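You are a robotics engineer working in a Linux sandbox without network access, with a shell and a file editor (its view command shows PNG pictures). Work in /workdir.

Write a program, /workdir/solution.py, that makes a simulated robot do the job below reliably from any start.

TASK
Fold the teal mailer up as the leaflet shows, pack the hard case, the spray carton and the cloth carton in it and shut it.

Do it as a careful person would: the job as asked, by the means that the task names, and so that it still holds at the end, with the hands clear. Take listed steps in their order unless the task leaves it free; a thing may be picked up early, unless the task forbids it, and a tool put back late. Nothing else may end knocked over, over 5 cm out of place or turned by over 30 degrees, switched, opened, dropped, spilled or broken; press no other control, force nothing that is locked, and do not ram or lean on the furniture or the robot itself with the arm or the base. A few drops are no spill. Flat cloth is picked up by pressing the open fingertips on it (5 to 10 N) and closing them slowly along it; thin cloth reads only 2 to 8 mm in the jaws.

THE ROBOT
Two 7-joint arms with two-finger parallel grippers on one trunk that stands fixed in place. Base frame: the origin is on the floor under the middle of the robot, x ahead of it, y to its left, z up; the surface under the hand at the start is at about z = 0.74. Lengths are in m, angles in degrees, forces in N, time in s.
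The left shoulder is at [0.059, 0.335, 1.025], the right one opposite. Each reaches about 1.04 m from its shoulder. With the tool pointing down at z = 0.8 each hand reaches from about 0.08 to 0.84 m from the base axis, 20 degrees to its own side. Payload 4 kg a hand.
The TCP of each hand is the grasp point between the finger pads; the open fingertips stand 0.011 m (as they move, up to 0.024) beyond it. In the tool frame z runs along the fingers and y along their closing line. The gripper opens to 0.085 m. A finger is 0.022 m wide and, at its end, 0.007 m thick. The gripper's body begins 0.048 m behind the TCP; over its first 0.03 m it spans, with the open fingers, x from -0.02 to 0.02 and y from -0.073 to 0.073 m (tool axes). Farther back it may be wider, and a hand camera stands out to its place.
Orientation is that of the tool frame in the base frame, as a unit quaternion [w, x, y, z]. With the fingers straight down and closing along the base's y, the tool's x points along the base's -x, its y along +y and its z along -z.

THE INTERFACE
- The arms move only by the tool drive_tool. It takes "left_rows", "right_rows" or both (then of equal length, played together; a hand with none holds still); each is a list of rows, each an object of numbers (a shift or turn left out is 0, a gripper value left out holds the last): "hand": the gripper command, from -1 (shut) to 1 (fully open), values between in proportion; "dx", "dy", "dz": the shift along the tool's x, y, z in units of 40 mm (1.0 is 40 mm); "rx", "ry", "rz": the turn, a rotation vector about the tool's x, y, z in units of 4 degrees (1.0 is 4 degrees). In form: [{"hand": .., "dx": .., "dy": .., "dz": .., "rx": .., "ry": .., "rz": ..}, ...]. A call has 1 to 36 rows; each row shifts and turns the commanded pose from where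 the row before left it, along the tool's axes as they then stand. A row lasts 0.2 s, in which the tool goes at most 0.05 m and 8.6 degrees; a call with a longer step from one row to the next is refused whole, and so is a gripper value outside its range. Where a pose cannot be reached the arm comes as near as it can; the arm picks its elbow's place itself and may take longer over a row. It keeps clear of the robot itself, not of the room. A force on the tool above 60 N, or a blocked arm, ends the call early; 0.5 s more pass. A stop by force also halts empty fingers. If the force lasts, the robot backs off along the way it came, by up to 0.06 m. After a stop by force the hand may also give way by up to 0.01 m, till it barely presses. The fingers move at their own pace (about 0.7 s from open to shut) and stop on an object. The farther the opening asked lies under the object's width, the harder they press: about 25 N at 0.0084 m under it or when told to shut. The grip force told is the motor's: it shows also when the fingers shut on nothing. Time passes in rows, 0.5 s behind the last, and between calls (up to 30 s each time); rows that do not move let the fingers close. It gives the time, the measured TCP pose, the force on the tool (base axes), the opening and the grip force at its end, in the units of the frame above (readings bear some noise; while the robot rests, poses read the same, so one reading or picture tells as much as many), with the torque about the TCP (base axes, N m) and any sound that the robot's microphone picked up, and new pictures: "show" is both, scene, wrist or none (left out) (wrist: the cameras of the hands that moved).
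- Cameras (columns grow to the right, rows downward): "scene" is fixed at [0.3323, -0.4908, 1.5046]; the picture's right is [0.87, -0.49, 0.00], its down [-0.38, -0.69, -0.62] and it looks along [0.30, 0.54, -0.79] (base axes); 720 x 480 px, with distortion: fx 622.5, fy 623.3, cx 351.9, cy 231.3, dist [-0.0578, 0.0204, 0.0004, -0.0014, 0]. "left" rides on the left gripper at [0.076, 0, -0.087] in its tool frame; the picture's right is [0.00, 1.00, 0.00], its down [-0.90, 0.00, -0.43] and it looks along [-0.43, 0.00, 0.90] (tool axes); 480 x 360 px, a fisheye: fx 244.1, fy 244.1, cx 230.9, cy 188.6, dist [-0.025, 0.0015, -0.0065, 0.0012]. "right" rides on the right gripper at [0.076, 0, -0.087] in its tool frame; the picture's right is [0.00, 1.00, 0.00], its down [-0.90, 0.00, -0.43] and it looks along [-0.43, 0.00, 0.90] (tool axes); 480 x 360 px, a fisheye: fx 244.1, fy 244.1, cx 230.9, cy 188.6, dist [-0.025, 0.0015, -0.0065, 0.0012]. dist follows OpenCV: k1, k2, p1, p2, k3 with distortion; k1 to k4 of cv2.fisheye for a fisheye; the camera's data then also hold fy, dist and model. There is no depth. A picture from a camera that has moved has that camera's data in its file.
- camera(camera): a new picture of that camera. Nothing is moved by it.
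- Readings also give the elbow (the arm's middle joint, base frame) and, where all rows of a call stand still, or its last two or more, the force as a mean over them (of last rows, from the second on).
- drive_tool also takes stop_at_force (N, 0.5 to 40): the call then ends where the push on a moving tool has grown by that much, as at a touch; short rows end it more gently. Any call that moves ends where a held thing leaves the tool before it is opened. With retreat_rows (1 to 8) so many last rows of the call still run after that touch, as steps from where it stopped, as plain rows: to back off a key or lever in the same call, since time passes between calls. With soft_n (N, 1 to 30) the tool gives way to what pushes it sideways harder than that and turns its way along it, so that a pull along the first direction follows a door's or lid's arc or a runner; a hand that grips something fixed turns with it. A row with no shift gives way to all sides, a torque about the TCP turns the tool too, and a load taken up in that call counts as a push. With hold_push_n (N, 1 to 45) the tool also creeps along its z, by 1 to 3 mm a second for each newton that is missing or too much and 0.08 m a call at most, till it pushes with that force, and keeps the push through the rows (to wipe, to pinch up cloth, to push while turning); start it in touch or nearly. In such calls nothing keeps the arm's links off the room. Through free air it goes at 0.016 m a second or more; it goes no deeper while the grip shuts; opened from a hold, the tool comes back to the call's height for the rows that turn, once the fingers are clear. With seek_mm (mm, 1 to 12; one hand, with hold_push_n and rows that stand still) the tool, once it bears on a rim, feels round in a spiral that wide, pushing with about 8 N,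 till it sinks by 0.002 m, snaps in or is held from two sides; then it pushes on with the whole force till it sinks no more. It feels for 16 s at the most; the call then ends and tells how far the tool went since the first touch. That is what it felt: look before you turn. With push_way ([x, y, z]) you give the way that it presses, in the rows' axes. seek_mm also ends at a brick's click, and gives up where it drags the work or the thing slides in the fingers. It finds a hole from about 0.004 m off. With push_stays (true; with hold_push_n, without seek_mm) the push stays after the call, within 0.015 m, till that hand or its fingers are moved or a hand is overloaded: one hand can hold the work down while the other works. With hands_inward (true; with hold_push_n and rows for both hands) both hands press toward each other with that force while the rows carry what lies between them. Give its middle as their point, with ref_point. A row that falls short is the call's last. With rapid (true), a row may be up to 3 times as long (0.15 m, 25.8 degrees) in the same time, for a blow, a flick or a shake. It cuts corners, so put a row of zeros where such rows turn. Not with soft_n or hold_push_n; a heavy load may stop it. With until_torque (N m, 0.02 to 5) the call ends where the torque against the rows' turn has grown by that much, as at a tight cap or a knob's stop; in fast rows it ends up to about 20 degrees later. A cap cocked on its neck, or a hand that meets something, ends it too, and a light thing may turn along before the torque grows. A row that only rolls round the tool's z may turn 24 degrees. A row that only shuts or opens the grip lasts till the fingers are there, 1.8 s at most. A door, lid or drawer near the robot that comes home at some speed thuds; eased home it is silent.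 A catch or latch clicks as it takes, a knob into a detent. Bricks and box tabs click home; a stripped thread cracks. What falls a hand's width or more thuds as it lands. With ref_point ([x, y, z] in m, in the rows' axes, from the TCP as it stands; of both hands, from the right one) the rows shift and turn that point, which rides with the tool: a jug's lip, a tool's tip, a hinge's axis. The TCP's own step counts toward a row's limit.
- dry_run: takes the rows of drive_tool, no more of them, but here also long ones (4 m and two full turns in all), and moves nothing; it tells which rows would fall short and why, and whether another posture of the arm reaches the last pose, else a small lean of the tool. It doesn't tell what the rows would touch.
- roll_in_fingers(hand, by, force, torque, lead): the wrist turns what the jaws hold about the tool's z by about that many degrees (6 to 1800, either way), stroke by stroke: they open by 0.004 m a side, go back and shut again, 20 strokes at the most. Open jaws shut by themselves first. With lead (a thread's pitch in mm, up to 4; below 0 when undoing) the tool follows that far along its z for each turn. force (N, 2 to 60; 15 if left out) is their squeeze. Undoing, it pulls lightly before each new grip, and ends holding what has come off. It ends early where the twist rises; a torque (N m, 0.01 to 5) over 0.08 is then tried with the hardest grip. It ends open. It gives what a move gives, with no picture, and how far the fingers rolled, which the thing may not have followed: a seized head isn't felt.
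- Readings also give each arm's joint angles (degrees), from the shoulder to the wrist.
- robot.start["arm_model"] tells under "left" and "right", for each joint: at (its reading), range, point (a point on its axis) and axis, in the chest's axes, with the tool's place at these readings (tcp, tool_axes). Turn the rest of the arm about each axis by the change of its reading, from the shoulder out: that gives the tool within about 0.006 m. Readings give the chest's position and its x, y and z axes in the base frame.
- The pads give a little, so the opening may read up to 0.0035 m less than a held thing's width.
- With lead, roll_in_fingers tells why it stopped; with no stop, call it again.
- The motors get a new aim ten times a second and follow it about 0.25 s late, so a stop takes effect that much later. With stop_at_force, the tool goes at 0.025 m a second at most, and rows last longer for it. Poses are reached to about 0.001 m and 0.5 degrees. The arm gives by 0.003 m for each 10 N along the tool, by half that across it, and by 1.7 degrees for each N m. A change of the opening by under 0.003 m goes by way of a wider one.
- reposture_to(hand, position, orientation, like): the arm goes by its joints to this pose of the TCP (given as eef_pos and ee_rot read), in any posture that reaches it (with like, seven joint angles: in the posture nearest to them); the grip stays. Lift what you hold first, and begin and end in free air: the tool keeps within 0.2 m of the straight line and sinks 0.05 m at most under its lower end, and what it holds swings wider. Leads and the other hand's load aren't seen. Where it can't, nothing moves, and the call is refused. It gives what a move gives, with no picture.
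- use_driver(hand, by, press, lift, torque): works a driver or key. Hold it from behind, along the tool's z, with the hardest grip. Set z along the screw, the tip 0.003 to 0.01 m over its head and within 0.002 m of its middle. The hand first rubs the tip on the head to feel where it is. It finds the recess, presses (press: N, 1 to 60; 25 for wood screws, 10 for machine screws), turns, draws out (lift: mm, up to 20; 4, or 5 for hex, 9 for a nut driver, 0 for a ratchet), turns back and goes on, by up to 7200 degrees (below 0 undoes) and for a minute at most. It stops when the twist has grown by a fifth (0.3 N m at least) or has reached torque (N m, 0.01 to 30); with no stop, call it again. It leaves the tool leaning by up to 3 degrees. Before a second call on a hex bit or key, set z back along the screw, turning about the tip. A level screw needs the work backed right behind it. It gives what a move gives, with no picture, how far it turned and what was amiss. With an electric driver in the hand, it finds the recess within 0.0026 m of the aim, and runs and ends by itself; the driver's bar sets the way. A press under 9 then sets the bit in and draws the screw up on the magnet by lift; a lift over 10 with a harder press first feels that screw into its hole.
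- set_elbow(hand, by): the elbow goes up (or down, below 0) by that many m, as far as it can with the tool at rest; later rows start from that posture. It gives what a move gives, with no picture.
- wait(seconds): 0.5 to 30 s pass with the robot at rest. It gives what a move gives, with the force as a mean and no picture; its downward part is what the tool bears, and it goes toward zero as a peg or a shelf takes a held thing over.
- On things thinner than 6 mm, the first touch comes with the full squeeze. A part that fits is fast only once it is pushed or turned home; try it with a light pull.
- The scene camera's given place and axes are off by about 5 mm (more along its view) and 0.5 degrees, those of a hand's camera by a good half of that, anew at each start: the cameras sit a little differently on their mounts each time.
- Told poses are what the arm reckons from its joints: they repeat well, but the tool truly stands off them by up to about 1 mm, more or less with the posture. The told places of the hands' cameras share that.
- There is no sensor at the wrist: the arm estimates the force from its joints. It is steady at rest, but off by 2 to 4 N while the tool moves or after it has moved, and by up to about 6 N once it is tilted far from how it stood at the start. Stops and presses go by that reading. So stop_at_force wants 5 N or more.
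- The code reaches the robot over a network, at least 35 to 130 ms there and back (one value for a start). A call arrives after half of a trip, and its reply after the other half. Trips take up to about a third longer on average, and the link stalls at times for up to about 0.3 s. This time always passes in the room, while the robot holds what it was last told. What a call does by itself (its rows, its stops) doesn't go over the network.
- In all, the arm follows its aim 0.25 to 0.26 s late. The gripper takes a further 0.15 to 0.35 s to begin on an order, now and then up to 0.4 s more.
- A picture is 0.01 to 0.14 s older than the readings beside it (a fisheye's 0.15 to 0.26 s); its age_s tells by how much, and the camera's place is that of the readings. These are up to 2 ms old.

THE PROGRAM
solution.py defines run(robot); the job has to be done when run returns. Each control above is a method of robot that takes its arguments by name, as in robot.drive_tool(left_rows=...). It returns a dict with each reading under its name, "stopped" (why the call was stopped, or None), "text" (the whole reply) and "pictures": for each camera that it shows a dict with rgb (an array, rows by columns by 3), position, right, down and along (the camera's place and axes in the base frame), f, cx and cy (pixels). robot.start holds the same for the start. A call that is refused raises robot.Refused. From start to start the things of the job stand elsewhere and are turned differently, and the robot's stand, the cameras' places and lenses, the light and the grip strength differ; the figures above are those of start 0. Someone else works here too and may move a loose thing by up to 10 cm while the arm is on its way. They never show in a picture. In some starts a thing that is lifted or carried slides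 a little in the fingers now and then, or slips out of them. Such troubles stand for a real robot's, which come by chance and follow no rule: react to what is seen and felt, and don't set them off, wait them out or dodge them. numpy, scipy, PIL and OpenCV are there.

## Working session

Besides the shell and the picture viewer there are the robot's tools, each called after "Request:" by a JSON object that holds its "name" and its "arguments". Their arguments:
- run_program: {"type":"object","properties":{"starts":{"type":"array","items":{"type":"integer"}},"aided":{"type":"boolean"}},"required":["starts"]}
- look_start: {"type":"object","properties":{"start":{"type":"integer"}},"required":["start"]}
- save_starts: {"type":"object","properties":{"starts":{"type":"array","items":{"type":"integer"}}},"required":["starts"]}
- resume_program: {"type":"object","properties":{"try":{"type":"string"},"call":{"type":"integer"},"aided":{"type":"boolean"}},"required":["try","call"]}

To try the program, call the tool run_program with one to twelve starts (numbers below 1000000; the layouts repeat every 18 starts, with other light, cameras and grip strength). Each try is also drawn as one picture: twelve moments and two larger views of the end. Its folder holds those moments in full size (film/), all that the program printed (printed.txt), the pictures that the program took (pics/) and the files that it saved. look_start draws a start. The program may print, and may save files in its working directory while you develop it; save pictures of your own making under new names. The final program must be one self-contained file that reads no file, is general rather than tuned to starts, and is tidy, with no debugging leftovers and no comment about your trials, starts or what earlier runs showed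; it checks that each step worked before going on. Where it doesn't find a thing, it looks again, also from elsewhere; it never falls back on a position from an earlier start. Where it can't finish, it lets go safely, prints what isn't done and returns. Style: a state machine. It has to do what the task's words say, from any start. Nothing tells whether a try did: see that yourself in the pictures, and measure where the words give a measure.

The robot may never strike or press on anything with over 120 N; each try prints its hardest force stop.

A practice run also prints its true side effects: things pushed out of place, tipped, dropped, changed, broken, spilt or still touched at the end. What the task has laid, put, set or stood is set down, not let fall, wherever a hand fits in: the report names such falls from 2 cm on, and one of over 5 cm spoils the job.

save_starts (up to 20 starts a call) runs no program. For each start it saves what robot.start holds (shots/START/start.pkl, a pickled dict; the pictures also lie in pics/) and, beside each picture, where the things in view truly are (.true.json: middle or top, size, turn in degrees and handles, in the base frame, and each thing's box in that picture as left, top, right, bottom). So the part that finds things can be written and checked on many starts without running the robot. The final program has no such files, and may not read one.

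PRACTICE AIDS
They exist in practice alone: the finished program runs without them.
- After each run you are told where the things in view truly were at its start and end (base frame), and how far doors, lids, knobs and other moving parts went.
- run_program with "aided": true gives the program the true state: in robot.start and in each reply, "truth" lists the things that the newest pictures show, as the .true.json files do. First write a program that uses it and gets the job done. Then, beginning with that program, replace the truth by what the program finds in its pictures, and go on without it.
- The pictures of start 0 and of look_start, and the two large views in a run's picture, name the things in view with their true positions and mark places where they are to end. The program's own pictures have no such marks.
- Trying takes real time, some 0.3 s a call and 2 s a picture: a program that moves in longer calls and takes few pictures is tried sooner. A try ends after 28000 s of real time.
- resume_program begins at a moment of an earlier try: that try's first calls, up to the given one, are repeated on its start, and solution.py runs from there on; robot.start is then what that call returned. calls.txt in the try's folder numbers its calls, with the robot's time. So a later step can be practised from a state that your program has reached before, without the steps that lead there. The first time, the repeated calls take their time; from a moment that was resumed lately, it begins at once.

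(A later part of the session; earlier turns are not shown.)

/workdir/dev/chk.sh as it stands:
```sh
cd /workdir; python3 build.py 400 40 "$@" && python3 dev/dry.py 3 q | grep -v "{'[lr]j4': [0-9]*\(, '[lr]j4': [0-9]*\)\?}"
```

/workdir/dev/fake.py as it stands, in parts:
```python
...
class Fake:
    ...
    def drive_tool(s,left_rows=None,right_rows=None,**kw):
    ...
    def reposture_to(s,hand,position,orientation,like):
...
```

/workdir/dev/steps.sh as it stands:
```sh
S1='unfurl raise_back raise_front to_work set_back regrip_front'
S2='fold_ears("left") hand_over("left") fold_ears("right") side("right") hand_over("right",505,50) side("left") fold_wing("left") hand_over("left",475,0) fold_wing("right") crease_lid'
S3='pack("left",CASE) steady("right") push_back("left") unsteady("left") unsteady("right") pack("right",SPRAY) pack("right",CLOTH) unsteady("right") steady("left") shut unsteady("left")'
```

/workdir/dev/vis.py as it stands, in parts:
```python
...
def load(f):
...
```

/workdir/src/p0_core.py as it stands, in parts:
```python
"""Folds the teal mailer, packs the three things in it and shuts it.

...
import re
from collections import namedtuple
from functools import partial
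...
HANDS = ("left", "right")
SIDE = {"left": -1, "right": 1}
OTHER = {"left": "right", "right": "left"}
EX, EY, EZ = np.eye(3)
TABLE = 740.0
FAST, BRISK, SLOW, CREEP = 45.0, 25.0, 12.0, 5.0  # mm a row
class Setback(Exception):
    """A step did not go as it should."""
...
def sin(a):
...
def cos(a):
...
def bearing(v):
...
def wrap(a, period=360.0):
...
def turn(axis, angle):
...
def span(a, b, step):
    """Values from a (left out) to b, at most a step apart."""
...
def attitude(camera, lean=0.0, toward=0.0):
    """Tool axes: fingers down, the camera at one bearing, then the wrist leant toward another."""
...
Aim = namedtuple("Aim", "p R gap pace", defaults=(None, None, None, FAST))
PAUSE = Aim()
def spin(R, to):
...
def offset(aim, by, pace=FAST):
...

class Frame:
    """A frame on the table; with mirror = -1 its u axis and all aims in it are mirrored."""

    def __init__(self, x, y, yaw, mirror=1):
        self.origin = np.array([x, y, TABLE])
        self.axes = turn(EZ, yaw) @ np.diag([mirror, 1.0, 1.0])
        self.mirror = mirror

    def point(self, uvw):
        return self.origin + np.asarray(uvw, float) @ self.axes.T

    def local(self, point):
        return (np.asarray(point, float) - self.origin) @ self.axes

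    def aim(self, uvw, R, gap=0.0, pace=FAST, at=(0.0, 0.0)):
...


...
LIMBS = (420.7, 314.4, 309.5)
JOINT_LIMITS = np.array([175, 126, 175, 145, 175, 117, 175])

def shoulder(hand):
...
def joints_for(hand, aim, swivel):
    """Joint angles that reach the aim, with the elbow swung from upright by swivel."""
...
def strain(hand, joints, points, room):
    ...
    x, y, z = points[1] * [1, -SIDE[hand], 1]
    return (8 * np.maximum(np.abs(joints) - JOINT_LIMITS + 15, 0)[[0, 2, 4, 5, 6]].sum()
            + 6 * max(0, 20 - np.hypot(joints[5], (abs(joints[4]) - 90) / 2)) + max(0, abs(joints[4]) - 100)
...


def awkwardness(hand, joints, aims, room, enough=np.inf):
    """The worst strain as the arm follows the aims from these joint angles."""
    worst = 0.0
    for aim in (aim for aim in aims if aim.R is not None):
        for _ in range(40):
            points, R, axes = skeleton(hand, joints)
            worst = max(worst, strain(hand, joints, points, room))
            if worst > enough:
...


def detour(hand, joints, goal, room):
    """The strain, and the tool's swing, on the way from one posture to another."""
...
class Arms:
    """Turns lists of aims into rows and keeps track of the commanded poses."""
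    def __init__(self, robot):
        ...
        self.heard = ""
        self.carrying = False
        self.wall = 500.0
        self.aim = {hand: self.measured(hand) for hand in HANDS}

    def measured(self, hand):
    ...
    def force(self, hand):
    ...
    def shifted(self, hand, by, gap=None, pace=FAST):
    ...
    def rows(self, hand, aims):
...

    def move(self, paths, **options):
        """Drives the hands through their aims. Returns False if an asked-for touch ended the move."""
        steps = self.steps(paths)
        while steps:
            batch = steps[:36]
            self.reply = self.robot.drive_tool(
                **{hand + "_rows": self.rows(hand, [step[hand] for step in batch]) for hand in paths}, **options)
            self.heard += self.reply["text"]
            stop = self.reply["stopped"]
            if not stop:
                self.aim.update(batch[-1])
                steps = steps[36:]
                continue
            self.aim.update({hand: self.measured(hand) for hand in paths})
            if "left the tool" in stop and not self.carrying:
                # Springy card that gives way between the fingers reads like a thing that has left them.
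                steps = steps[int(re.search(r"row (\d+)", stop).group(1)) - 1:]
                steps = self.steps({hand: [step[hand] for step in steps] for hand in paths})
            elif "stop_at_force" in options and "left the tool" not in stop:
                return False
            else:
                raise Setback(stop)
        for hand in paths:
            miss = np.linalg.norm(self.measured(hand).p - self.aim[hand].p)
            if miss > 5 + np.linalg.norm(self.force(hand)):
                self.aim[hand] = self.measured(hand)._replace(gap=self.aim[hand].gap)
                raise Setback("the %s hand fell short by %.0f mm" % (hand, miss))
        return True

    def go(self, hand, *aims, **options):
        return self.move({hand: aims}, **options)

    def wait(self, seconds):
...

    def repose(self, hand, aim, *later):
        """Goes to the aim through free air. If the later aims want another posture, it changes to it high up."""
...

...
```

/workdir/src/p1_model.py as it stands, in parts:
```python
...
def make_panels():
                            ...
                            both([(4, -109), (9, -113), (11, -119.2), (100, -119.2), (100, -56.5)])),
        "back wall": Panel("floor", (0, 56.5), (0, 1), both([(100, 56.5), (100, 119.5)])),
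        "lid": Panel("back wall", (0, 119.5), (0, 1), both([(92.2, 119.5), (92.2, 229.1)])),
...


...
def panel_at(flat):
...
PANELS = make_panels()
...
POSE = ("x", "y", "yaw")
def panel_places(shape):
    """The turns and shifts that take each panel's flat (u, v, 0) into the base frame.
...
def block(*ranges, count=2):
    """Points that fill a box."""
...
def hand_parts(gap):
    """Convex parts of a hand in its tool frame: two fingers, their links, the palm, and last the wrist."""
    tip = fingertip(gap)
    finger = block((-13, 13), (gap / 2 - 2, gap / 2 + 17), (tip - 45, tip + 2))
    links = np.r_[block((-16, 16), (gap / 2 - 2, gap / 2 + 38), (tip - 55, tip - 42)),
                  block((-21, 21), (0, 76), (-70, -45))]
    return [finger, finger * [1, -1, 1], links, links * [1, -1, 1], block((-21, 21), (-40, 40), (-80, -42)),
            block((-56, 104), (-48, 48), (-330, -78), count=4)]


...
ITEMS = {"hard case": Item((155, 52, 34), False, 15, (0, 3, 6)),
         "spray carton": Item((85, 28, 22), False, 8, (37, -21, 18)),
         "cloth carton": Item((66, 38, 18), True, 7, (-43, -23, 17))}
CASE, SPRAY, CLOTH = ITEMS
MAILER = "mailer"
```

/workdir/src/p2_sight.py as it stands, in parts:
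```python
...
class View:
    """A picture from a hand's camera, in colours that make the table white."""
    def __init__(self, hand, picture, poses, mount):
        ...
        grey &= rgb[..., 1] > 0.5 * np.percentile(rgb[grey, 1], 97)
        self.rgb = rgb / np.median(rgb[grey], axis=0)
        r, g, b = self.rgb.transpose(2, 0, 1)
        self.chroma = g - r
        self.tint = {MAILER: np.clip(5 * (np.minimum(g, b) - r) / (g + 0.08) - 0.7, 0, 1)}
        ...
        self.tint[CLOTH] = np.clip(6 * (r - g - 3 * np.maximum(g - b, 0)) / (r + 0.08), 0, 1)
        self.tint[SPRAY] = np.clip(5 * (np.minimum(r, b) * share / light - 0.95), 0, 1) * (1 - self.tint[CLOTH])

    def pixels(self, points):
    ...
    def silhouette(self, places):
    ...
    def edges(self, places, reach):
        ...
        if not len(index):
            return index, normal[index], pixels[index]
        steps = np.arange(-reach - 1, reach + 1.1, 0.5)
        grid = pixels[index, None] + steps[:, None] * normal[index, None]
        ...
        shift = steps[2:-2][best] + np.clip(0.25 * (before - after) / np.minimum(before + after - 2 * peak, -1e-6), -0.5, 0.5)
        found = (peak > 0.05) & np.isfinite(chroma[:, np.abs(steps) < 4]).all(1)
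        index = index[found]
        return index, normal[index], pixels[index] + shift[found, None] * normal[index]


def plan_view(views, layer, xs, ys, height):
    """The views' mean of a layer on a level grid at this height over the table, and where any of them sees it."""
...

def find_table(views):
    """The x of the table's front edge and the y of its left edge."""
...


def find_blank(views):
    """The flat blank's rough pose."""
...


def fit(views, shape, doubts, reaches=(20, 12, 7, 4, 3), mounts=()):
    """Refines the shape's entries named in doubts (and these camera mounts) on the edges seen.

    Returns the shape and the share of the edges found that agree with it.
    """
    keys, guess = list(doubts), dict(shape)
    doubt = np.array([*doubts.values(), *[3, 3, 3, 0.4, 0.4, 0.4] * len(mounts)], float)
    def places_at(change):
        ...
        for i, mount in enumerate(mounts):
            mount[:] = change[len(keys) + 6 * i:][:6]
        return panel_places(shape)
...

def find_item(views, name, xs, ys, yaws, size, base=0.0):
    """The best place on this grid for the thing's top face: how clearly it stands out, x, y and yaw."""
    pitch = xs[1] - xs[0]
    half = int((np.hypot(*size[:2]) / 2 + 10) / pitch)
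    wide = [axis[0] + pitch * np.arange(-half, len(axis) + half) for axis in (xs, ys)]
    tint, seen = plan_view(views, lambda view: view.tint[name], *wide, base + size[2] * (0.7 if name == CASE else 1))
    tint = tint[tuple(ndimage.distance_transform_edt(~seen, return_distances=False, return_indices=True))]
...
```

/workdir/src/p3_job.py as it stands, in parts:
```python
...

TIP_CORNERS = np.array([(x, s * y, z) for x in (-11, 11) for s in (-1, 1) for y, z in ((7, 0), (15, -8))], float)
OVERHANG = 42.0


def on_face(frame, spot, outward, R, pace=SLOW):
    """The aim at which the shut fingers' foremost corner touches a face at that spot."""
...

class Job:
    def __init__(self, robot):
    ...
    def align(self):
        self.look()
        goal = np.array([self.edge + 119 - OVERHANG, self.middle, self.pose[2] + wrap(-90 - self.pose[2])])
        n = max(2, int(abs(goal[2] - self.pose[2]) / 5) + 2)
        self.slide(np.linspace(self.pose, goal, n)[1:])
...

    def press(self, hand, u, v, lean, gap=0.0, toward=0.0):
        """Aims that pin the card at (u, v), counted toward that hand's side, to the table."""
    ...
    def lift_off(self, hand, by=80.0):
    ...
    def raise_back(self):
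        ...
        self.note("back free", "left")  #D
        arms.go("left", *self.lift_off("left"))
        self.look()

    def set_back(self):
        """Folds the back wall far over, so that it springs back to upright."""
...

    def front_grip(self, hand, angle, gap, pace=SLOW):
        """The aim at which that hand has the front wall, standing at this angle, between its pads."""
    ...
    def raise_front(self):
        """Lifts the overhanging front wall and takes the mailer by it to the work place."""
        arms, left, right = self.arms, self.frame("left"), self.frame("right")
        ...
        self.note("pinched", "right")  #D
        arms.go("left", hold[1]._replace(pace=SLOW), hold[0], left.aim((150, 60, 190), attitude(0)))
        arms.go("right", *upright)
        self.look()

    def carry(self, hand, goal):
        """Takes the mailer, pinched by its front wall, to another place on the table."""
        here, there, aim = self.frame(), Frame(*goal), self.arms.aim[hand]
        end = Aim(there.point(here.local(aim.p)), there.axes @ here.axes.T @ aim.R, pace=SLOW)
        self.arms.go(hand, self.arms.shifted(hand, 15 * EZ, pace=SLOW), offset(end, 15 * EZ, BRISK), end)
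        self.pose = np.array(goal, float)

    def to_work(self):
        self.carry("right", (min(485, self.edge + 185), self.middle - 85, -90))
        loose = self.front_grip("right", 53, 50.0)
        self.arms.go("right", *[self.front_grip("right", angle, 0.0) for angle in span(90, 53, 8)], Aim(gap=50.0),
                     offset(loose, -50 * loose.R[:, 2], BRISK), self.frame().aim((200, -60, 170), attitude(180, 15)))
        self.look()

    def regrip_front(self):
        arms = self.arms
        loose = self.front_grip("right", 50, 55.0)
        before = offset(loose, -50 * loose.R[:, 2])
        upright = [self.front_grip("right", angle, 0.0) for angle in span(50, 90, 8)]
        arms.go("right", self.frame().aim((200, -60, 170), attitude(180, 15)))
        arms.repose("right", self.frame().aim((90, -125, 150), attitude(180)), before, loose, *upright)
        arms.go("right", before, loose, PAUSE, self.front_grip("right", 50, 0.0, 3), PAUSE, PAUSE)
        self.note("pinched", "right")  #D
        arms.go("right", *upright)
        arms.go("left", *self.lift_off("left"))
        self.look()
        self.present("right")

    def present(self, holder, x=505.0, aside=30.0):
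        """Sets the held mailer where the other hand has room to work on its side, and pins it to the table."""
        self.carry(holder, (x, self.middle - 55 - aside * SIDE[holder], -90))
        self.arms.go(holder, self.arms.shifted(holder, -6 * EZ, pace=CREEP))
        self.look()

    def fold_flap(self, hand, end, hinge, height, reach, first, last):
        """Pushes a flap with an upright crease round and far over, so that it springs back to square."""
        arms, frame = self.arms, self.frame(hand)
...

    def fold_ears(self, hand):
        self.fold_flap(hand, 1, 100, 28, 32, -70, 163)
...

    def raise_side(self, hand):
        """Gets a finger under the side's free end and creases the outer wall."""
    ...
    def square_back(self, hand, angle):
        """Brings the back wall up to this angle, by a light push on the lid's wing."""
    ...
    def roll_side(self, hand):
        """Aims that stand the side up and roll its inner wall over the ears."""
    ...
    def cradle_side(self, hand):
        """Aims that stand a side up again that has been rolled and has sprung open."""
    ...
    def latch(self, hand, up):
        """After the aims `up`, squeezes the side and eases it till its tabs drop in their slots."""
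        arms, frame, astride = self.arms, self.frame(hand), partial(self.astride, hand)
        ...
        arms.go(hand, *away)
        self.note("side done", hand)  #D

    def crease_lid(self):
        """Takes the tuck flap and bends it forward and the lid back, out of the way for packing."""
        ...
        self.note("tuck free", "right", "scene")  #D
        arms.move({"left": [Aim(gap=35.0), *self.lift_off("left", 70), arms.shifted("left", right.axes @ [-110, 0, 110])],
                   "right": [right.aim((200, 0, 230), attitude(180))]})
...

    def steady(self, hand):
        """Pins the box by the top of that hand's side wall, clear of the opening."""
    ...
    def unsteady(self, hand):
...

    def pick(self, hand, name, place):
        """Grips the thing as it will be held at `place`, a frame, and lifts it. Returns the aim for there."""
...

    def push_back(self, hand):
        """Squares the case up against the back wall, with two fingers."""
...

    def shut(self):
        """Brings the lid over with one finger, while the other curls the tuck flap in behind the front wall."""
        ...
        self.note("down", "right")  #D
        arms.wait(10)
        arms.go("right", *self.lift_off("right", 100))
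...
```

View /tmp/m.png

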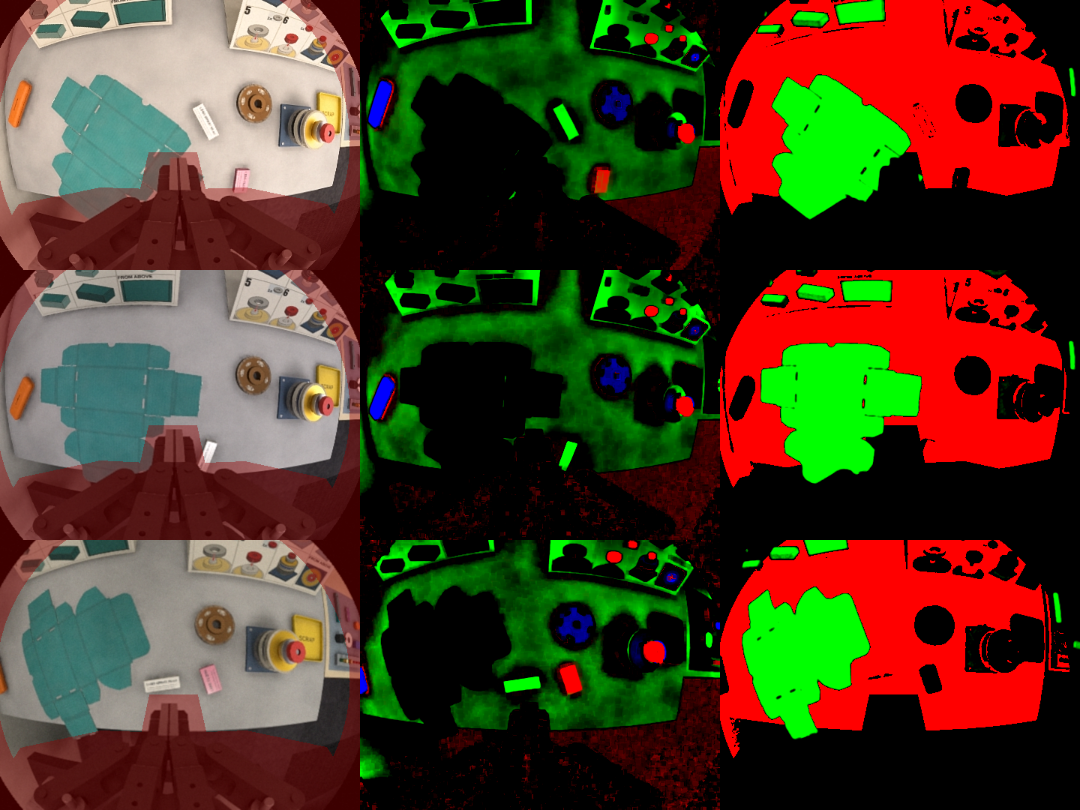

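```bash
cd /workdir && cp src/p3_job.py dev/old_p3_job.py && python3 - <<'E'
def sub(f,*pairs):
    s=open(f).read()
    for a,b in pairs:
        assert a in s,a; s=s.replace(a,b)
    open(f,'w').write(s)
def cut(f,a,b,new):
    s=open(f).read(); i=s.index(a); j=s.index(b,i) if b else len(s); open(f,'w').write(s[:i]+new+s[j:])
open('dev/ed.py','w').write('''def sub(f,*pairs):
    s=open(f).read()
    for a,b in pairs:
        assert a in s,a; s=s.replace(a,b)
    open(f,'w').write(s)
def cut(f,a,b,new):
    s=open(f).read(); i=s.index(a); j=s.index(b,i) if b else len(s); open(f,'w').write(s[:i]+new+s[j:])
P0,P1,P2,P3,P4=['/workdir/src/'+n for n in('p0_core.py','p1_model.py','p2_sight.py','p3_moves.py','p4_states.py')]
''')
P0,P1,P2='src/p0_core.py','src/p1_model.py','src/p2_sight.py'
sub(P0,("from collections import namedtuple","from collections import Counter, namedtuple"),
 ("JOINT_LIMITS = np.array([175, 126, 175, 145, 175, 117, 175])","JOINT_COMFORT = np.array([160, 120, 160, 141, 160, 102, 160])"),
 ("np.maximum(np.abs(joints) - JOINT_LIMITS + 15, 0)[[0, 2, 4, 5, 6]].sum()","np.maximum(np.abs(joints) - JOINT_COMFORT, 0).sum()"),
 ("        for _ in range(40):\n","        if not 255 < np.linalg.norm(aim.p - LIMBS[2] * aim.R[:, 2] - shoulder(hand)) < 730:\n            worst = max(worst, 2000)\n        for _ in range(40):\n"),
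 ("        self.carrying = False\n","        self.carrying = None\n"))
cut(P0,"    def move(self","    def go(self",'''    def move(self, paths, **options):
        """Drives the hands through their aims. Returns False if an asked-for touch ended the move."""
        steps = self.steps(paths)
        while steps:
            batch, before = steps[:36], dict(self.aim)
            self.reply = self.robot.drive_tool(
                **{hand + "_rows": self.rows(hand, [step[hand] for step in batch]) for hand in batch[0]}, **options)
            self.heard += self.reply["text"]
            stop = self.reply["stopped"]
            if not stop:
                self.aim.update(batch[-1])
                steps = steps[36:]
                continue
            self.aim = {hand: self.measured(hand)._replace(**{} if hand in paths else {"gap": before[hand].gap})
                        for hand in HANDS}
            row = re.search(r"row (\\d+)", stop)
            if "left the tool" in stop and row and not self.carrying:
                # Springy card that gives way between the fingers reads like a thing that has left them.
                rest = [{**before, **step} for step in steps[int(row.group(1)) - 1:]]
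                steps = self.steps({hand: [step[hand] for step in rest] for hand in HANDS})
            elif "stop_at_force" in options and "left the tool" not in stop:
                return False
            else:
                raise Setback(stop)
        for hand in paths:
            miss = np.linalg.norm(self.measured(hand).p - self.aim[hand].p)
            if miss > 5 + np.linalg.norm(self.force(hand)):
                self.aim[hand] = self.measured(hand)._replace(gap=self.aim[hand].gap)
                raise Setback("the %s hand fell short by %.0f mm" % (hand, miss))
        return True

''')
cut(P0,"    def repose(self",None,'''    def plan(self, hand, aim, *later):
        """The strain of following these aims, and the joint angles to change to first, if that lessens it."""
        signs = np.array([SIDE[hand], 1, -SIDE[hand], 1, -SIDE[hand], 1, -SIDE[hand]])
        joints = signs * self.reply[hand + "_joint angles"]
        least, best = awkwardness(hand, joints, (aim, *later), self.wall, 5000) - 35, None
        for swivel in sorted(range(-64, 65, 8), key=abs) if least > 10 else ():
            posture = joints_for(hand, raised(aim), swivel)
            cost, swing = detour(hand, joints, posture, self.wall)
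            cost = swing + max(cost, awkwardness(hand, posture, (aim, *later), self.wall, least - swing))
            if cost < least:
                least, best = cost, (signs * posture).tolist()
        return least, best

    def repose(self, hand, aim, *later):
        """Goes to the aim through free air. If the later aims want another posture, it changes to it high up."""
        cost, posture = self.plan(hand, aim, *later)
        if cost > 100: import sys; print("repose", hand, round(cost), bool(posture), sys._getframe(1).f_code.co_name)  #D
        if posture:
            self.go(hand, raised(self.aim[hand]))
            *xyz, w = Rotation.from_matrix(aim.R).as_quat().tolist()
            try:
                self.reply = self.robot.reposture_to(hand=hand, position=(raised(aim).p / 1000).tolist(),
                                                     orientation=[w, *xyz], like=posture)
            except self.robot.Refused:
                print("REFUSED")  #D
                self.go(hand, raised(aim))
            if self.reply["stopped"]:
                self.aim = {hand: self.measured(hand) for hand in HANDS}
                raise Setback(self.reply["stopped"])
            self.aim[hand] = raised(aim)._replace(gap=self.aim[hand].gap)
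        self.go(hand, aim)
''')
sub(P0,("class Frame:",'''def raised(aim):
    """The aim, lifted if need be to clear all that stands on the table."""
    return aim._replace(p=np.maximum(aim.p, [-np.inf, -np.inf, TABLE + 270]), pace=FAST)


class Frame:'''))
sub(P1,("block((-13, 13), (gap / 2 - 2, gap / 2 + 17), (tip - 45, tip + 2))","block((-12, 12), (gap / 2 - 1, gap / 2 + 16), (tip - 45, tip + 1))"),
 ("block((-16, 16), (gap / 2 - 2, gap / 2 + 38), (tip - 55, tip - 42)),","block((-14, 14), (gap / 2 - 1, gap / 2 + 32), (tip - 55, tip - 44)),"),
 ("block((-21, 21), (0, 76), (-70, -45))","block((-19, 19), (0, 66), (-70, -58))"),("block((-21, 21), (-40, 40), (-80, -42))","block((-20, 20), (-38, 38), (-80, -47))"))
cut(P2,"def find_table","def find_blank",'''def find_edge(views, xs, ys, axis):
    """Where along that axis of the grid a straight edge of the table runs across it."""
    light, seen = plan_view(views, lambda view: view.light, xs, ys, 0)
    slope = ndimage.gaussian_filter1d(np.where(seen, light, np.nan), 2, axis, order=1)
    strength = np.abs(np.ma.median(np.ma.masked_invalid(slope), 1 - axis)) * (np.isfinite(slope).sum(1 - axis) > 25)
    return float((xs, ys)[axis][strength.argmax()])


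''')
sub(P2,("self.rgb = rgb / np.median","rgb /= np.median"),("self.rgb","rgb"),("self.chroma = g - r","self.light, self.chroma = g.copy(), g - r"),
 ("        self.tint[SPRAY] = np.clip(5 * (np.minimum(r, b) * share / light - 0.95), 0, 1) * (1 - self.tint[CLOTH])\n",
  """        white = np.minimum(r, b) * (1 - self.tint[CLOTH] ** 2)
        self.tint[SPRAY] = np.clip(5 * (white * share / light - 0.95), 0, 1)
        self.tint_in_box = {**self.tint, SPRAY: np.clip(2.5 * (white - 0.25), 0, 1)}
"""),
 ("            return index, normal[index], pixels[index]\n","            return index, normal[index], pixels[index]\n"),
 ("""        found = (peak > 0.05) & np.isfinite(chroma[:, np.abs(steps) < 4]).all(1)
        index = index[found]
        return index, normal[index], pixels[index] + shift[found, None] * normal[index]
""","""        clear = np.isfinite(chroma[:, np.abs(steps) < 4]).all(1)
        index, shift = index[clear], np.where(peak > 0.04, shift, 1000)[clear]
        return index, normal[index], pixels[index] + shift[:, None] * normal[index]
"""),
 ("keys, guess = list(doubts), dict(shape)","keys, guess, mounted = list(doubts), dict(shape), np.array(mounts)"),
 ("mount[:] = change[","mount[:] = mounted[i] + change["),
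 ("the share of the edges found that agree with it.","the share of its edges that are seen where it has them."),
 ("def fit(",'''def search(views, shape, ranges):
    """Tries each of these entries of the shape over its range in turn, for the best cover of the teal seen."""
    def misfit(trial):
        places = panel_places(trial)
        return sum((view.silhouette(places) * view.clear * (0.4 - view.tint[MAILER])).sum() for view in views)
    for key, values in ranges:
        guess = shape.get(key, 0.0)
        shape = min(({**shape, key: float(value)} for value in (guess, *values)),
                    key=lambda trial: misfit(trial) + 0.3 * abs(trial[key] - guess))
    return shape


def fit('''),
 ("def find_item(views, name, xs, ys, yaws, size, base=0.0):","def match_item(views, name, in_box, xs, ys, yaws):"),
 ("    pitch = xs[1] - xs[0]\n","    size, pitch = ITEMS[name].size, xs[1] - xs[0]\n"),
 ("plan_view(views, lambda view: view.tint[name], *wide, base + size[2] * (0.7 if name == CASE else 1))",
  "plan_view(views, lambda view: (view.tint_in_box if in_box else view.tint)[name], *wide,\n                           3 * in_box + size[2] * (0.7 if name == CASE else 1))"))
open(P2,'a').write('''

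def find_item(views, name, x_range, y_range, in_box=False):
    """The thing's x, y and yaw, if it is seen within these ranges."""
    score, x, y, yaw = match_item(views, name, in_box, np.arange(*x_range, 3), np.arange(*y_range, 3), range(0, 180, 8))
    near = np.arange(-7.0, 8.0)
    find_item.score = score  #D
    return np.array(match_item(views, name, in_box, x + near, y + near, yaw + near)[1:]) if score > 0.36 else None
''')

old=open('dev/old_p3_job.py').read()
def part(a,b): i=old.index(a); return old[i:old.index(b,i)]
open('src/p3_moves.py','w').write('''

# ---------------------------------------------------------------- the work place

GRID = np.stack(np.meshgrid(np.arange(150.0, 950, 5), np.arange(-600.0, 700, 5), [TABLE], indexing="ij"), -1)[:, :, 0]
OVERHANG = 42.0


def footprint(name, pose, margin=0.0):
    return (np.abs(Frame(*pose).local(GRID)) <= np.divide(ITEMS[name].size, 2) + margin).all(-1)


def distance_to(cells):
    return 5 * ndimage.distance_transform_edt(~cells)


class Bench:
    """What is known of the table, the mailer and the things, and the looks that keep it true."""

    def __init__(self, robot):
        self.arms = Arms(robot)
        self.mounts = {hand: np.zeros(6) for hand in HANDS}
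        self.shape = dict.fromkeys(PANELS, 0.0)
        self.items, self.views = {}, []
        self.edge = self.middle = self.room = self.holder = None

    @property
    def pose(self):
        return np.array([self.shape[key] for key in POSE])

    def frame(self, hand="right"):
        """The mailer's frame, mirrored so that u points to that hand's side."""
        return Frame(*self.pose, SIDE[hand])

    def snap(self, aims):
        """Takes the hands to these aims and returns what their cameras see there."""
        arms = self.arms
        arms.move({hand: [aim, PAUSE] for hand, aim in aims.items()}, show="wrist")
        poses = {hand: arms.measured(hand) for hand in HANDS}
        return [View(hand, arms.reply["pictures"][hand], poses, self.mounts[hand]) for hand in aims]

    def snap_from(self, aims):
        """As snap, for aims that may want another posture."""
        for hand, aim in aims.items():
            if self.arms.plan(hand, aim)[1]:
                self.arms.repose(hand, aim)
        return self.snap(aims)

    def overview(self, shift=0.0):
        """Views of the whole table, with the cameras turned two ways."""
        return [view for u, v, R in ((230, 0, attitude(180)), (190, -30, attitude(90, 15, -90)))
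                for view in self.snap_from({hand: Frame(500, 50, -90, SIDE[hand]).aim((u + shift, v - shift, 320), R)
                                            for hand in HANDS})]

    def look(self, doubts=(), sought=(), lost=False):
        """Looks at the mailer with the free hands and brings its shape up to date.

        The folds in doubts are known within that many degrees; those in sought may be anywhere in that range.
        """
        x, y = np.clip(self.pose[:2], [430, self.middle - 120], [560, self.middle + 20])
        self.views = self.snap_from({hand: Frame(x, y, -90, SIDE[hand]).aim((170, -105, 250), attitude(90, 26, -90))
                                     for hand in HANDS if hand != self.holder})
        ranges = [(name, np.arange(*ends, 5)) for name, ends in dict(sought).items()]
        doubts = {"x": 6, "y": 6, "yaw": 2, **dict.fromkeys(list(PANELS)[1:], 1.5), "back wall": 6, "front wall": 5,
                  **dict.fromkeys(dict(sought), 8), **dict(doubts)}
        shape, quality = fit(self.views, search(self.views, self.shape, 2 * ranges), doubts)
        if quality < 0.6 or lost:
            anywhere = [(key, self.shape[key] + np.linspace(-far, far, 25)) for key, far in zip(POSE, (120, 120, 36))]
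            other = fit(self.views, search(self.views, self.shape, 3 * (anywhere + ranges)), doubts)
            shape, quality = max((shape, quality), other, key=lambda found: found[1])
        shape, quality = self.compare(shape, quality, doubts, ranges)  #D
        if quality < 0.4:
            raise Setback("the mailer does not look as it should")
        self.shape = shape

    def spot_items(self, views, names=ITEMS):
        """Notes where on the table these things are seen. Tells whether all of them are."""
        found = {name: find_item(views, name, (self.edge, self.edge + 450), (self.middle - 500, self.middle + 440))
                 for name in names}
        self.items.update({name: pose for name, pose in found.items() if pose is not None})
        return all(pose is not None for pose in found.values())

    def packed(self, name):
        """The thing's u, v and turn in the box at the last look, if it is seen there."""
        x, y, yaw = self.pose
        pose = find_item(self.views, name, (x - 45, x + 46), (y - 78, y + 79), in_box=True)
        if pose is None:
            return None
        self.items[name] = pose
        return np.array([*self.frame().local((*pose[:2], TABLE))[:2], wrap(pose[2] - yaw, 180)])

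    def map_room(self, views):
        """Notes how far each spot of the table is from whatever is no part of the job."""
        bare, _ = plan_view(views, lambda view: np.maximum(view.bare, view.tint[MAILER]), GRID[:, 0, 0], GRID[0, :, 1], 0)
        free = np.any([bare > 0.5, GRID[..., 0] < self.edge + 10, *(footprint(*it, 25) for it in self.items.items())], 0)
        self.room = distance_to(ndimage.binary_opening(~free, np.ones((3, 3))) | (GRID[..., 1] > self.middle + 415))

    def route(self):
        """Poses that take the flat blank to the table's edge, turning it where there is room for that."""
        here = self.pose
        poses = [here, (self.edge + 119 - OVERHANG, self.middle, here[2] + wrap(-90 - here[2]))]
        if abs(poses[1][2] - here[2]) > 8:
            x, y = np.clip(460, self.edge + 80, self.edge + 205), self.middle - 20
            poses[1:1] = [(x + 42 * sin(yaw), y - 42 * cos(yaw), yaw) for yaw in (here[2], *span(here[2], poses[1][2], 4))]
        return np.array(poses)

    def work_area(self):
        """The cells that the blank will sweep, and those that the folding needs."""
        route, x, y = self.route(), GRID[..., 0], GRID[..., 1] - self.middle
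        poses = [pose for a, b in zip(route, route[1:]) for pose in np.linspace(a, b, 2 + int(np.linalg.norm(b - a) / 12))]
        swept = np.any([panel_at(Frame(*pose).local(GRID)) >= 0 for pose in poses], 0)
        return (distance_to(swept) < 14) | (y < 245) & ((x < 600) & (y > -332) | (np.abs(x - 505) < 25) & (y > -375))

    def parking(self, hand, name, area):
        """The nearest free place for the thing outside that area."""
        yaw = 0 if ITEMS[name].lengthwise else 90
        extent = np.abs(turn(EZ, yaw) @ ITEMS[name].size)[:2] + 24
        blocked = ndimage.maximum_filter(area | (GRID[..., 0] < self.edge + 5), (extent / 5).astype(int))
        away = {other: np.linalg.norm(GRID[..., :2] - pose[:2], axis=-1) for other, pose in self.items.items()}
        reach = np.linalg.norm((GRID - shoulder(hand))[..., :2], axis=-1)
        free = np.all([~blocked, self.room > 62, reach > 275, reach < 660, GRID[..., 0] < self.edge + 360,
                       *(away[other] > 100 for other in away if other != name)], 0)
        if not free.any():
            raise Setback("there is no free place for the " + name)
        return (*GRID[free][np.argmin(away[name][free]), :2], yaw)


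# ---------------------------------------------------------------- folding

'''+part("TIP_CORNERS =","OVERHANG")+"\n\n"+part("def on_face","class Job")+'''class Folder(Bench):
    """The moves that fold the mailer."""

    def cage(self, route):
        """For each hand, the inside corner of the blank and the attitude that suit this route best."""
        def best(hand, sign):
            options = []
            for camera in range(0, 360, 90):
                R = attitude(camera)
                corner = sign * ([151.6, 57.9, 0] + np.abs(R @ [11, 7.5, 0])) + 0.4 * EZ
                aims = [Frame(*pose).aim(corner, R) for pose in (*route[::6], route[-1])]
                cost, posture = self.arms.plan(hand, *aims)
                sideways = max(abs(aim.R[1, 0]) for aim in aims)
                options.append((cost + 30 * bool(posture) + 20 * sideways, corner, R))
            return min(options, key=lambda option: option[0])
        middle, pairs = (route[0, 2] + route[-1, 2]) / 2, []
        for sign in np.array([[1, 1, 0], [1, -1, 0]]):
            leftward = sin(middle + bearing(sign * [158, 69, 0]))
            if abs(leftward) > 0.38:
                grips = {hand: best(hand, -SIDE[hand] * np.sign(leftward) * sign) for hand in HANDS}
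                pairs.append((sum(grip[0] for grip in grips.values()) - 400 * abs(leftward), grips))
        return {hand: grip[1:] for hand, grip in min(pairs, key=lambda pair: pair[0])[1].items()}

    def slide(self, route):
        """Cages the flat blank by two opposite inside corners and takes it through these poses.

        Returns the hands' views at the end, or none if the blank was not where the route begins.
        """
        here, there, paths = Frame(*route[0]), Frame(*route[-1]), {}
        for hand, (corner, R) in self.cage(route).items():
            beside = corner + np.sign(corner) * [12, 12, 0]
            carry = [Frame(*pose).aim(corner, R, pace=SLOW) for pose in route[1:]]
            paths[hand] = [here.aim(beside + 15 * EZ, R), here.aim(beside, R, pace=CREEP), PAUSE,
                           here.aim(corner, R, pace=CREEP), *carry, PAUSE, PAUSE,
                           there.aim(beside, R, pace=CREEP), there.aim(beside + 130 * EZ, R)]
            self.arms.repose(hand, here.aim(beside + 90 * EZ, R), *carry[::6], carry[-1])
        still = dict.fromkeys(HANDS, PAUSE)
        shape, quality = fit(self.snap(still), self.shape, {"x": 6, "y": 6, "yaw": 2})
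        print("hover q%.2f" % quality, np.round([shape[k] - self.shape[k] for k in POSE], 1))  #D
        if quality < 0.4 or np.hypot(shape["x"] - route[0, 0], shape["y"] - route[0, 1]) > 7:
            return []
        self.arms.move(paths)
        self.shape.update(zip(POSE, (*route[-1, :2], wrap(route[-1, 2]))))
        return self.snap(still)

'''+part("    def press(","        self.look()\n\n    def set_back")+"\n"+part("    def set_back","        self.look()\n\n    def front_grip")
+'''        arms.go("left", *self.lift_off("left"))

'''+part("    def front_grip","        arms.go(\"left\", hold[1]._replace(pace=SLOW)").replace("Lifts the overhanging front wall and takes the mailer by it to the work place.","Lifts the overhanging front wall and keeps hold of it.")+'''        arms.go("left", hold[1]._replace(pace=SLOW), hold[0], left.aim((150, 60, 190), attitude(0)))
        self.check_grip("right")
        arms.go("right", *upright)

    def check_grip(self, hand):
        if not 1.5 < self.arms.measured(hand).gap < 7:
            raise Setback("the %s hand has no hold of the card" % hand)

    def grip_front(self, hand):
        """Pinches the front wall and holds it upright; the other hand lets go of it."""
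        arms, frame, other = self.arms, self.frame(hand), self.holder
        angle = 90 if other else min(self.shape["front wall"], 90)
        grasp = self.front_grip(hand, angle, 0.0, CREEP)
        loose = self.front_grip(hand, min(angle, 81), np.interp(angle, [60, 85], [55, 35]))
        before = offset(loose, frame.axes @ [45, -10, 60] if other else -50 * loose.R[:, 2])
        upright = [self.front_grip(hand, step, 0.0) for step in span(angle, 90, 8)]
        arms.repose(hand, frame.aim((120, -95, 150), attitude(90 + 90 * SIDE[hand], 10), loose.gap), before, grasp, *upright)
        arms.go(hand, before, loose, PAUSE, grasp, *[PAUSE] * 4)
        self.check_grip(hand)
        if other:
            arms.go(other, arms.shifted(other, 6 * EZ), Aim(gap=35.0), *self.lift_off(other, 70),
                    arms.shifted(other, frame.axes @ [-110, 0, 70], 0.0))
        arms.go(hand, *upright, PAUSE)
        self.holder, self.shape["front wall"] = hand, 90.0

    def release_front(self, angle):
        """Eases the front wall out to where it will rest, and lets go of it."""
        hand, self.holder, self.shape["front wall"] = self.holder, None, angle
        loose = self.front_grip(hand, angle, 40.0)
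        self.arms.go(hand, *[self.front_grip(hand, step, 0.0) for step in span(90, angle, 8)], Aim(gap=40.0),
                     offset(loose, -50 * loose.R[:, 2], BRISK),
                     self.frame(hand).aim((190, -70, 170), attitude(90 + 90 * SIDE[hand], 15)))

    def carry(self, x, y):
        """Takes the held mailer to another place and pins it to the table there."""
        arms, hand = self.arms, self.holder
        held = self.frame().local(arms.aim[hand].p)
        self.shape.update(x=x, y=y, yaw=-90.0)
        grip = self.front_grip(hand, 90, 0.0)
        grip = grip._replace(p=np.r_[self.frame().point(held)[:2], grip.p[2]])
        arms.go(hand, Aim(np.r_[arms.aim[hand].p[:2], grip.p[2] + 15], pace=SLOW), offset(grip, 15 * EZ, BRISK))
        self.check_grip(hand)
        arms.go(hand, grip, offset(grip, -6 * EZ, CREEP))

'''+part("    def fold_flap","    def fold_ears")+part("    def raise_side","        arms.move({\"left\": [Aim(gap=35.0)")+'''        arms.go("right", right.aim((200, 0, 230), attitude(180)))


# ---------------------------------------------------------------- packing

class Packer(Folder):
    """The moves that carry the things and shut the box."""

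'''+part("    def steady","    def pick")+'''    def grips(self, hand, name, place):
        """The aims that grip the thing where it lies and hold it at the place, the ways round that suit the arm."""
        item = ITEMS[name]
        width = item.size[0 if item.lengthwise else 1]
        R = attitude(90, 12, -90) if item.lengthwise else attitude(0)

        def ways(x, y, yaw):
            return [Frame(x, y, yaw + half).aim((0, 0, item.size[2] - item.depth), R, width, SLOW) for half in (0, 180)]

        def crowding(aim):
            leftmost = (aim.p + np.concatenate(hand_parts(width)) @ aim.R.T)[:, 1].max()
            i, j = ((aim.p + 80 * aim.R[:, 0] - GRID[0, 0])[:2] / 5).astype(int)
            cramped = hand == "right" and self.room[min(i, len(GRID) - 1), j] < 20
            return 20 * max(0, leftmost + 5 - self.arms.wall) + 150 * cramped

        def cost(pair):
            here, there = pair
            return (self.arms.plan(hand, offset(here, 110 * EZ), here, offset(there, 90 * EZ))[0]
                    + crowding(here) + crowding(there) + 0.2 * np.linalg.norm(spin(here.R, there.R)))
        return min(((here, there) for here in ways(*self.items[name]) for there in ways(*place)[:2 - item.lengthwise]),
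                   key=cost)

    def pick(self, hand, name, place, in_box=False):
        """Has a close look at the thing and grips it. Returns the aim that holds it at the place."""
        arms = self.arms
        for _ in range(4):
            here, there = self.grips(hand, name, place)
            wide = min(85.0, here.gap + (8 if in_box else 28))
            hover = offset(here, 130 * EZ - 45 * here.R[:, 0] * [1, 1, 0])._replace(gap=wide)
            arms.repose(hand, hover, here, offset(there, 90 * EZ), there)
            x, y, yaw = self.items[name]
            seen = find_item(self.snap({hand: PAUSE}), name, (x - 120, x + 120), (y - 120, y + 120), in_box)
            if seen is None:
                raise Setback("the %s is not where it was" % name)
            self.items[name], twist = seen, wrap(seen[2] - yaw, 180)
            self.tell(name)  #D
            if np.hypot(seen[0] - x, seen[1] - y) < 12 and abs(twist) < 12:
                break
        else:
            raise Setback("the %s does not lie still" % name)
        here = Aim(here.p + [seen[0] - x, seen[1] - y, 3 * in_box], turn(EZ, twist) @ here.R, wide, CREEP)
        arms.go(hand, offset(here, 80 * EZ), offset(here, 30 * EZ, BRISK))
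        if not arms.go(hand, here, stop_at_force=12):
            raise Setback("the fingers met something on their way to the " + name)
        arms.go(hand, Aim(gap=there.gap - 9), PAUSE)
        if abs(arms.measured(hand).gap - there.gap + 1) > 3.5:
            raise Setback("the %s is not in the fingers" % name)
        arms.carrying = hand, here._replace(gap=there.gap - 9)
        return there._replace(gap=there.gap - 9)

    def put(self, hand, aim, height, *via):
        """Carries the thing at this height to the aim and lowers it. Returns how far above the aim it came to rest."""
        arms = self.arms
        level = arms.carrying[1].p[2] + height
        arms.go(hand, arms.shifted(hand, 10 * EZ, pace=SLOW), Aim(np.r_[arms.aim[hand].p[:2], level], pace=BRISK),
                *[aim._replace(p=np.r_[p[:2], level], pace=BRISK) for p in (*via, aim.p)])
        arms.go(hand, aim._replace(pace=CREEP), stop_at_force=8)
        return arms.aim[hand].p[2] - aim.p[2]

    def release_item(self, hand):
        self.arms.carrying = None
        self.arms.go(hand, Aim(gap=self.arms.measured(hand).gap + 4), PAUSE, *self.lift_off(hand, 90))

'''+part("    def push_back","        self.look()\n\n    def shut")+"\n"+part("    def shut","        arms.wait(10)").replace("def shut(","def close_lid(")+'''
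    def square_front(self):
        """Pushes the front wall up against the tuck flap, while the other hand holds the lid down."""
        frame, R = self.frame("left"), attitude(0, 30)
        path = [frame.aim((u, v, w), R, 0.0, pace, at=(0, -7)) for u, v, w, pace in
                ((110, -90, 110, FAST), (60, -85, 56, BRISK), (60, -70, 56, SLOW), (60, -57, 56, 3))]
        self.arms.go("left", *self.lift_off("left", 40), *path)
        self.arms.wait(8)
        self.note("front pushed", "left")  #D
        self.arms.go("left", *path[-2::-1], frame.aim((200, -90, 170), R))
''')
import os; os.remove('src/p3_job.py')
open('src/p4_states.py','w').write('''

# ---------------------------------------------------------------- the states

class Job(Packer):
    """Each state does its step, looks, and tells whether the step is done."""

    def survey(self, attempt):
        """Finds the table's edges and all the things, and how the cameras sit on the hands."""
        self.mounts = {hand: np.zeros(6) for hand in HANDS}
        views = self.overview((0, 40, -40)[attempt % 3])
        shape, quality = fit(views, find_blank(views), {"x": 20, "y": 20, "yaw": 5}, mounts=list(self.mounts.values()))
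        self.shape.update(shape)
        self.edge = find_edge(views, np.arange(150, 550), np.arange(-400, 450, 5), 0)
        left_edge = find_edge(views, self.edge + np.arange(10, 450, 5), np.arange(400, 700), 1)
        self.middle, self.arms.wall = left_edge - 439, left_edge + 20
        print("survey q%.2f E%g M%g" % (quality, self.edge, self.middle))  #D
        if quality < 0.7 or not self.spot_items(views):
            return False
        self.map_room(views)
        return True

    def align(self, attempt):
        """Sets aside what lies in the way and slides the blank, a quarter turn at a time, to the table's edge."""
        if attempt:
            views = self.overview()
            self.shape.update(fit(views, find_blank(views), {"x": 20, "y": 20, "yaw": 5})[0])
            self.spot_items(views)
        area = self.work_area()
        for name in sorted(ITEMS, key=lambda name: -abs(self.items[name][1] - self.middle)):
            if (footprint(name, self.items[name]) & area).any():
                hand = "left" if self.items[name][1] > self.middle else "right"
                self.put(hand, self.pick(hand, name, self.parking(hand, name, area)), 45)
                self.release_item(hand)
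        route = self.route()
        turned = np.abs(route[:, 2] - route[0, 2])
        stroke = route[turned <= turned[-1] / np.ceil(turned[-1] / 95 + 1e-6) + 2]
        close_views = self.slide(stroke)
        if not close_views or len(stroke) < len(route):
            return False
        caged = dict(self.shape)
        self.look()
        if np.hypot(*(self.pose - route[-1])[:2]) > 5 or abs(self.pose[2] + 90) > 1.2:
            return False
        # The fingers have set the blank more truly than the cameras see it, so it serves to true them.
        self.shape, _ = fit(close_views + self.views, caged, {"x": 0.3, "y": 0.3, "yaw": 0.5}, (7, 4, 3),
                            list(self.mounts.values()))
        self.compare(self.shape, _, {}, [])  #D
        self.edge = find_edge(self.views, self.edge + np.arange(-25, 25), self.middle + np.arange(-400, 400, 5), 0)
        print("E%g" % self.edge)  #D
        return True

    def lift_back(self, attempt):
        if attempt and self.shape["back wall"] < 10 and not self.align(attempt):
            return False
        self.raise_back()
        self.look(sought={"back wall": (0, 100)})
        return self.shape["back wall"] > 30

    def lift_front(self, attempt):
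        """Raises the front wall and takes the mailer by it away from the table's edge."""
        if self.shape["front wall"] < 25:
            self.raise_front()
            self.holder, self.shape["front wall"] = "right", 90.0
        else:
            self.grip_front("right")
        self.look()
        self.carry(min(485, self.edge + 185), self.middle - 85)
        self.release_front(53)
        self.look({"front wall": 12})
        return self.shape["front wall"] > 25

    def stand_back(self, attempt):
        self.set_back()
        self.look({"front wall": 12, "lid": 4, "left lid wing": 5, "right lid wing": 5}, {"back wall": (30, 120)})
        return self.shape["back wall"] > 78

    def hold(self, hand, x, y):
        """Has that hand hold the mailer by its front wall at this place."""
        if self.holder != hand or np.hypot(*(self.pose[:2] - (x, y))) > 12:
            if self.holder != hand:
                self.grip_front(hand)
            self.carry(x, y)
            self.look()

    def ears(self, attempt, hand):
        self.hold(OTHER[hand], 505, self.middle - 55 + 30 * SIDE[hand])
        sweeps = {hand + " back ear": (1, -70, 163), hand + " front ear": (-1, -20, 159)}
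        for name, (end, first, last) in sweeps.items():
            if self.shape[name] < 70:
                self.fold_flap(hand, end, 100, 28, 32, first, last)
                self.shape[name] = 90.0
        self.look(sought=dict.fromkeys(sweeps, (-40, 100)))
        return all(self.shape[name] > 70 for name in sweeps)

    def side(self, attempt, hand):
        outer, top, inner = (hand + name for name in (" outer wall", " wall top", " inner wall"))
        self.hold(OTHER[hand], 505, self.middle - 65 + 40 * SIDE[hand])
        if self.shape[outer] < 20:
            self.raise_side(hand)
            self.look(sought={outer: (0, 70)})
            if self.shape[outer] < 20:
                return False
        rolled = self.shape[top] + self.shape[inner] > 40
        self.square_back(hand, 91 if rolled else 89.5)
        self.look()  #D
        clicked = self.latch(hand, self.cradle_side(hand) if rolled else self.roll_side(hand))
        self.shape.update({outer: 90.0, top: 82.0, inner: 97.0} if clicked else {outer: 50.0, top: 50.0, inner: 50.0})
        self.look(sought={outer: (20, 95)} if clicked else {outer: (20, 95), inner: (-50, 135)})
        return self.shape[outer] > 80 and self.shape[top] + self.shape[inner] > 150

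    def wing(self, attempt, hand):
        name = hand + " lid wing"
        self.hold(OTHER[hand], *((505, self.middle - 105) if hand == "left" else
                                 (max(455, self.edge + 75), min(0, self.middle - 55))))
        self.fold_flap(hand, 1, 92.2, 122, 36, -30, 167 + 3 * attempt)
        self.shape[name] = 93.0
        self.look(sought={name: (0, 110)})
        return self.shape[name] > 85

    def tuck(self, attempt):
        self.hold("left", *self.pose[:2])
        self.crease_lid()
        self.release_front(90)
        self.shape.update({"lid": -29.0, "tuck flap": 63.0})
        self.look(sought={"lid": (-50, 30), "tuck flap": (0, 90)})
        return self.shape["lid"] < -12 and self.shape["tuck flap"] > 35

    def pack(self, attempt, name):
        u, v, w = ITEMS[name].place
        in_box = self.packed(name) is not None
        if not in_box and not self.spot_items(self.views, [name]):
            if not self.spot_items(self.overview((0, 40, -40)[attempt % 3]), [name]):
                return False
        hand = "left" if self.items[name][1] > self.pose[1] else "right"
        frame = self.frame(hand)
        aim = self.pick(hand, name, (*self.frame().point((u, v, 0))[:2], self.pose[2]), in_box)
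        start = frame.local(self.arms.aim[hand].p)
        via = [] if in_box else [frame.point((max(220, start[0]), start[1], 0)), frame.point((220, v, 0))]
        if self.put(hand, offset(aim, w * EZ), 85, *via[int(start[0] > 220):]) > 8:
            raise Setback("the %s does not go down into the box" % name)
        self.release_item(hand)
        self.look()
        found = self.packed(name)
        self.tell(name, found)  #D
        return found is not None and (name != CASE or abs(found[0]) < 5)

    def make_room(self, attempt):
        self.steady("right")
        self.push_back("left")
        self.unsteady("right")
        self.look()
        found = self.packed(CASE)
        self.tell(CASE, found)  #D
        return found is not None and found[1] > 24

    def shut(self, attempt):
        self.steady("left")
        self.close_lid()
        self.square_front()
        self.arms.go("right", *self.lift_off("right", 100))
        self.shape.update({"lid": 90.0, "tuck flap": 90.0, "back wall": 90.0, "front wall": 90.0})
        self.arms.wait(5)
        self.look(sought={"lid": (-40, 95)})
        return self.shape["lid"] > 80


# Each state's step and how often it may be tried, in their order.
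STATES = {"finding the things": (Job.survey, 4),
          "laying the blank straight": (Job.align, 8),
          "creasing the back wall": (Job.lift_back, 3),
          "raising the front wall": (Job.lift_front, 4),
          "standing the back wall up": (Job.stand_back, 3),
          "folding the left ears in": (partial(Job.ears, hand="left"), 4),
          "folding the right ears in": (partial(Job.ears, hand="right"), 4),
          "locking the right side": (partial(Job.side, hand="right"), 6),
          "locking the left side": (partial(Job.side, hand="left"), 6),
          "folding the lid's left wing": (partial(Job.wing, hand="left"), 4),
          "folding the lid's right wing": (partial(Job.wing, hand="right"), 4),
          "folding the tuck flap": (Job.tuck, 3),
          "packing the hard case": (partial(Job.pack, name=CASE), 6),
          "making room for the cartons": (Job.make_room, 3),
          "packing the spray carton": (partial(Job.pack, name=SPRAY), 6),
          "packing the cloth carton": (partial(Job.pack, name=CLOTH), 6),
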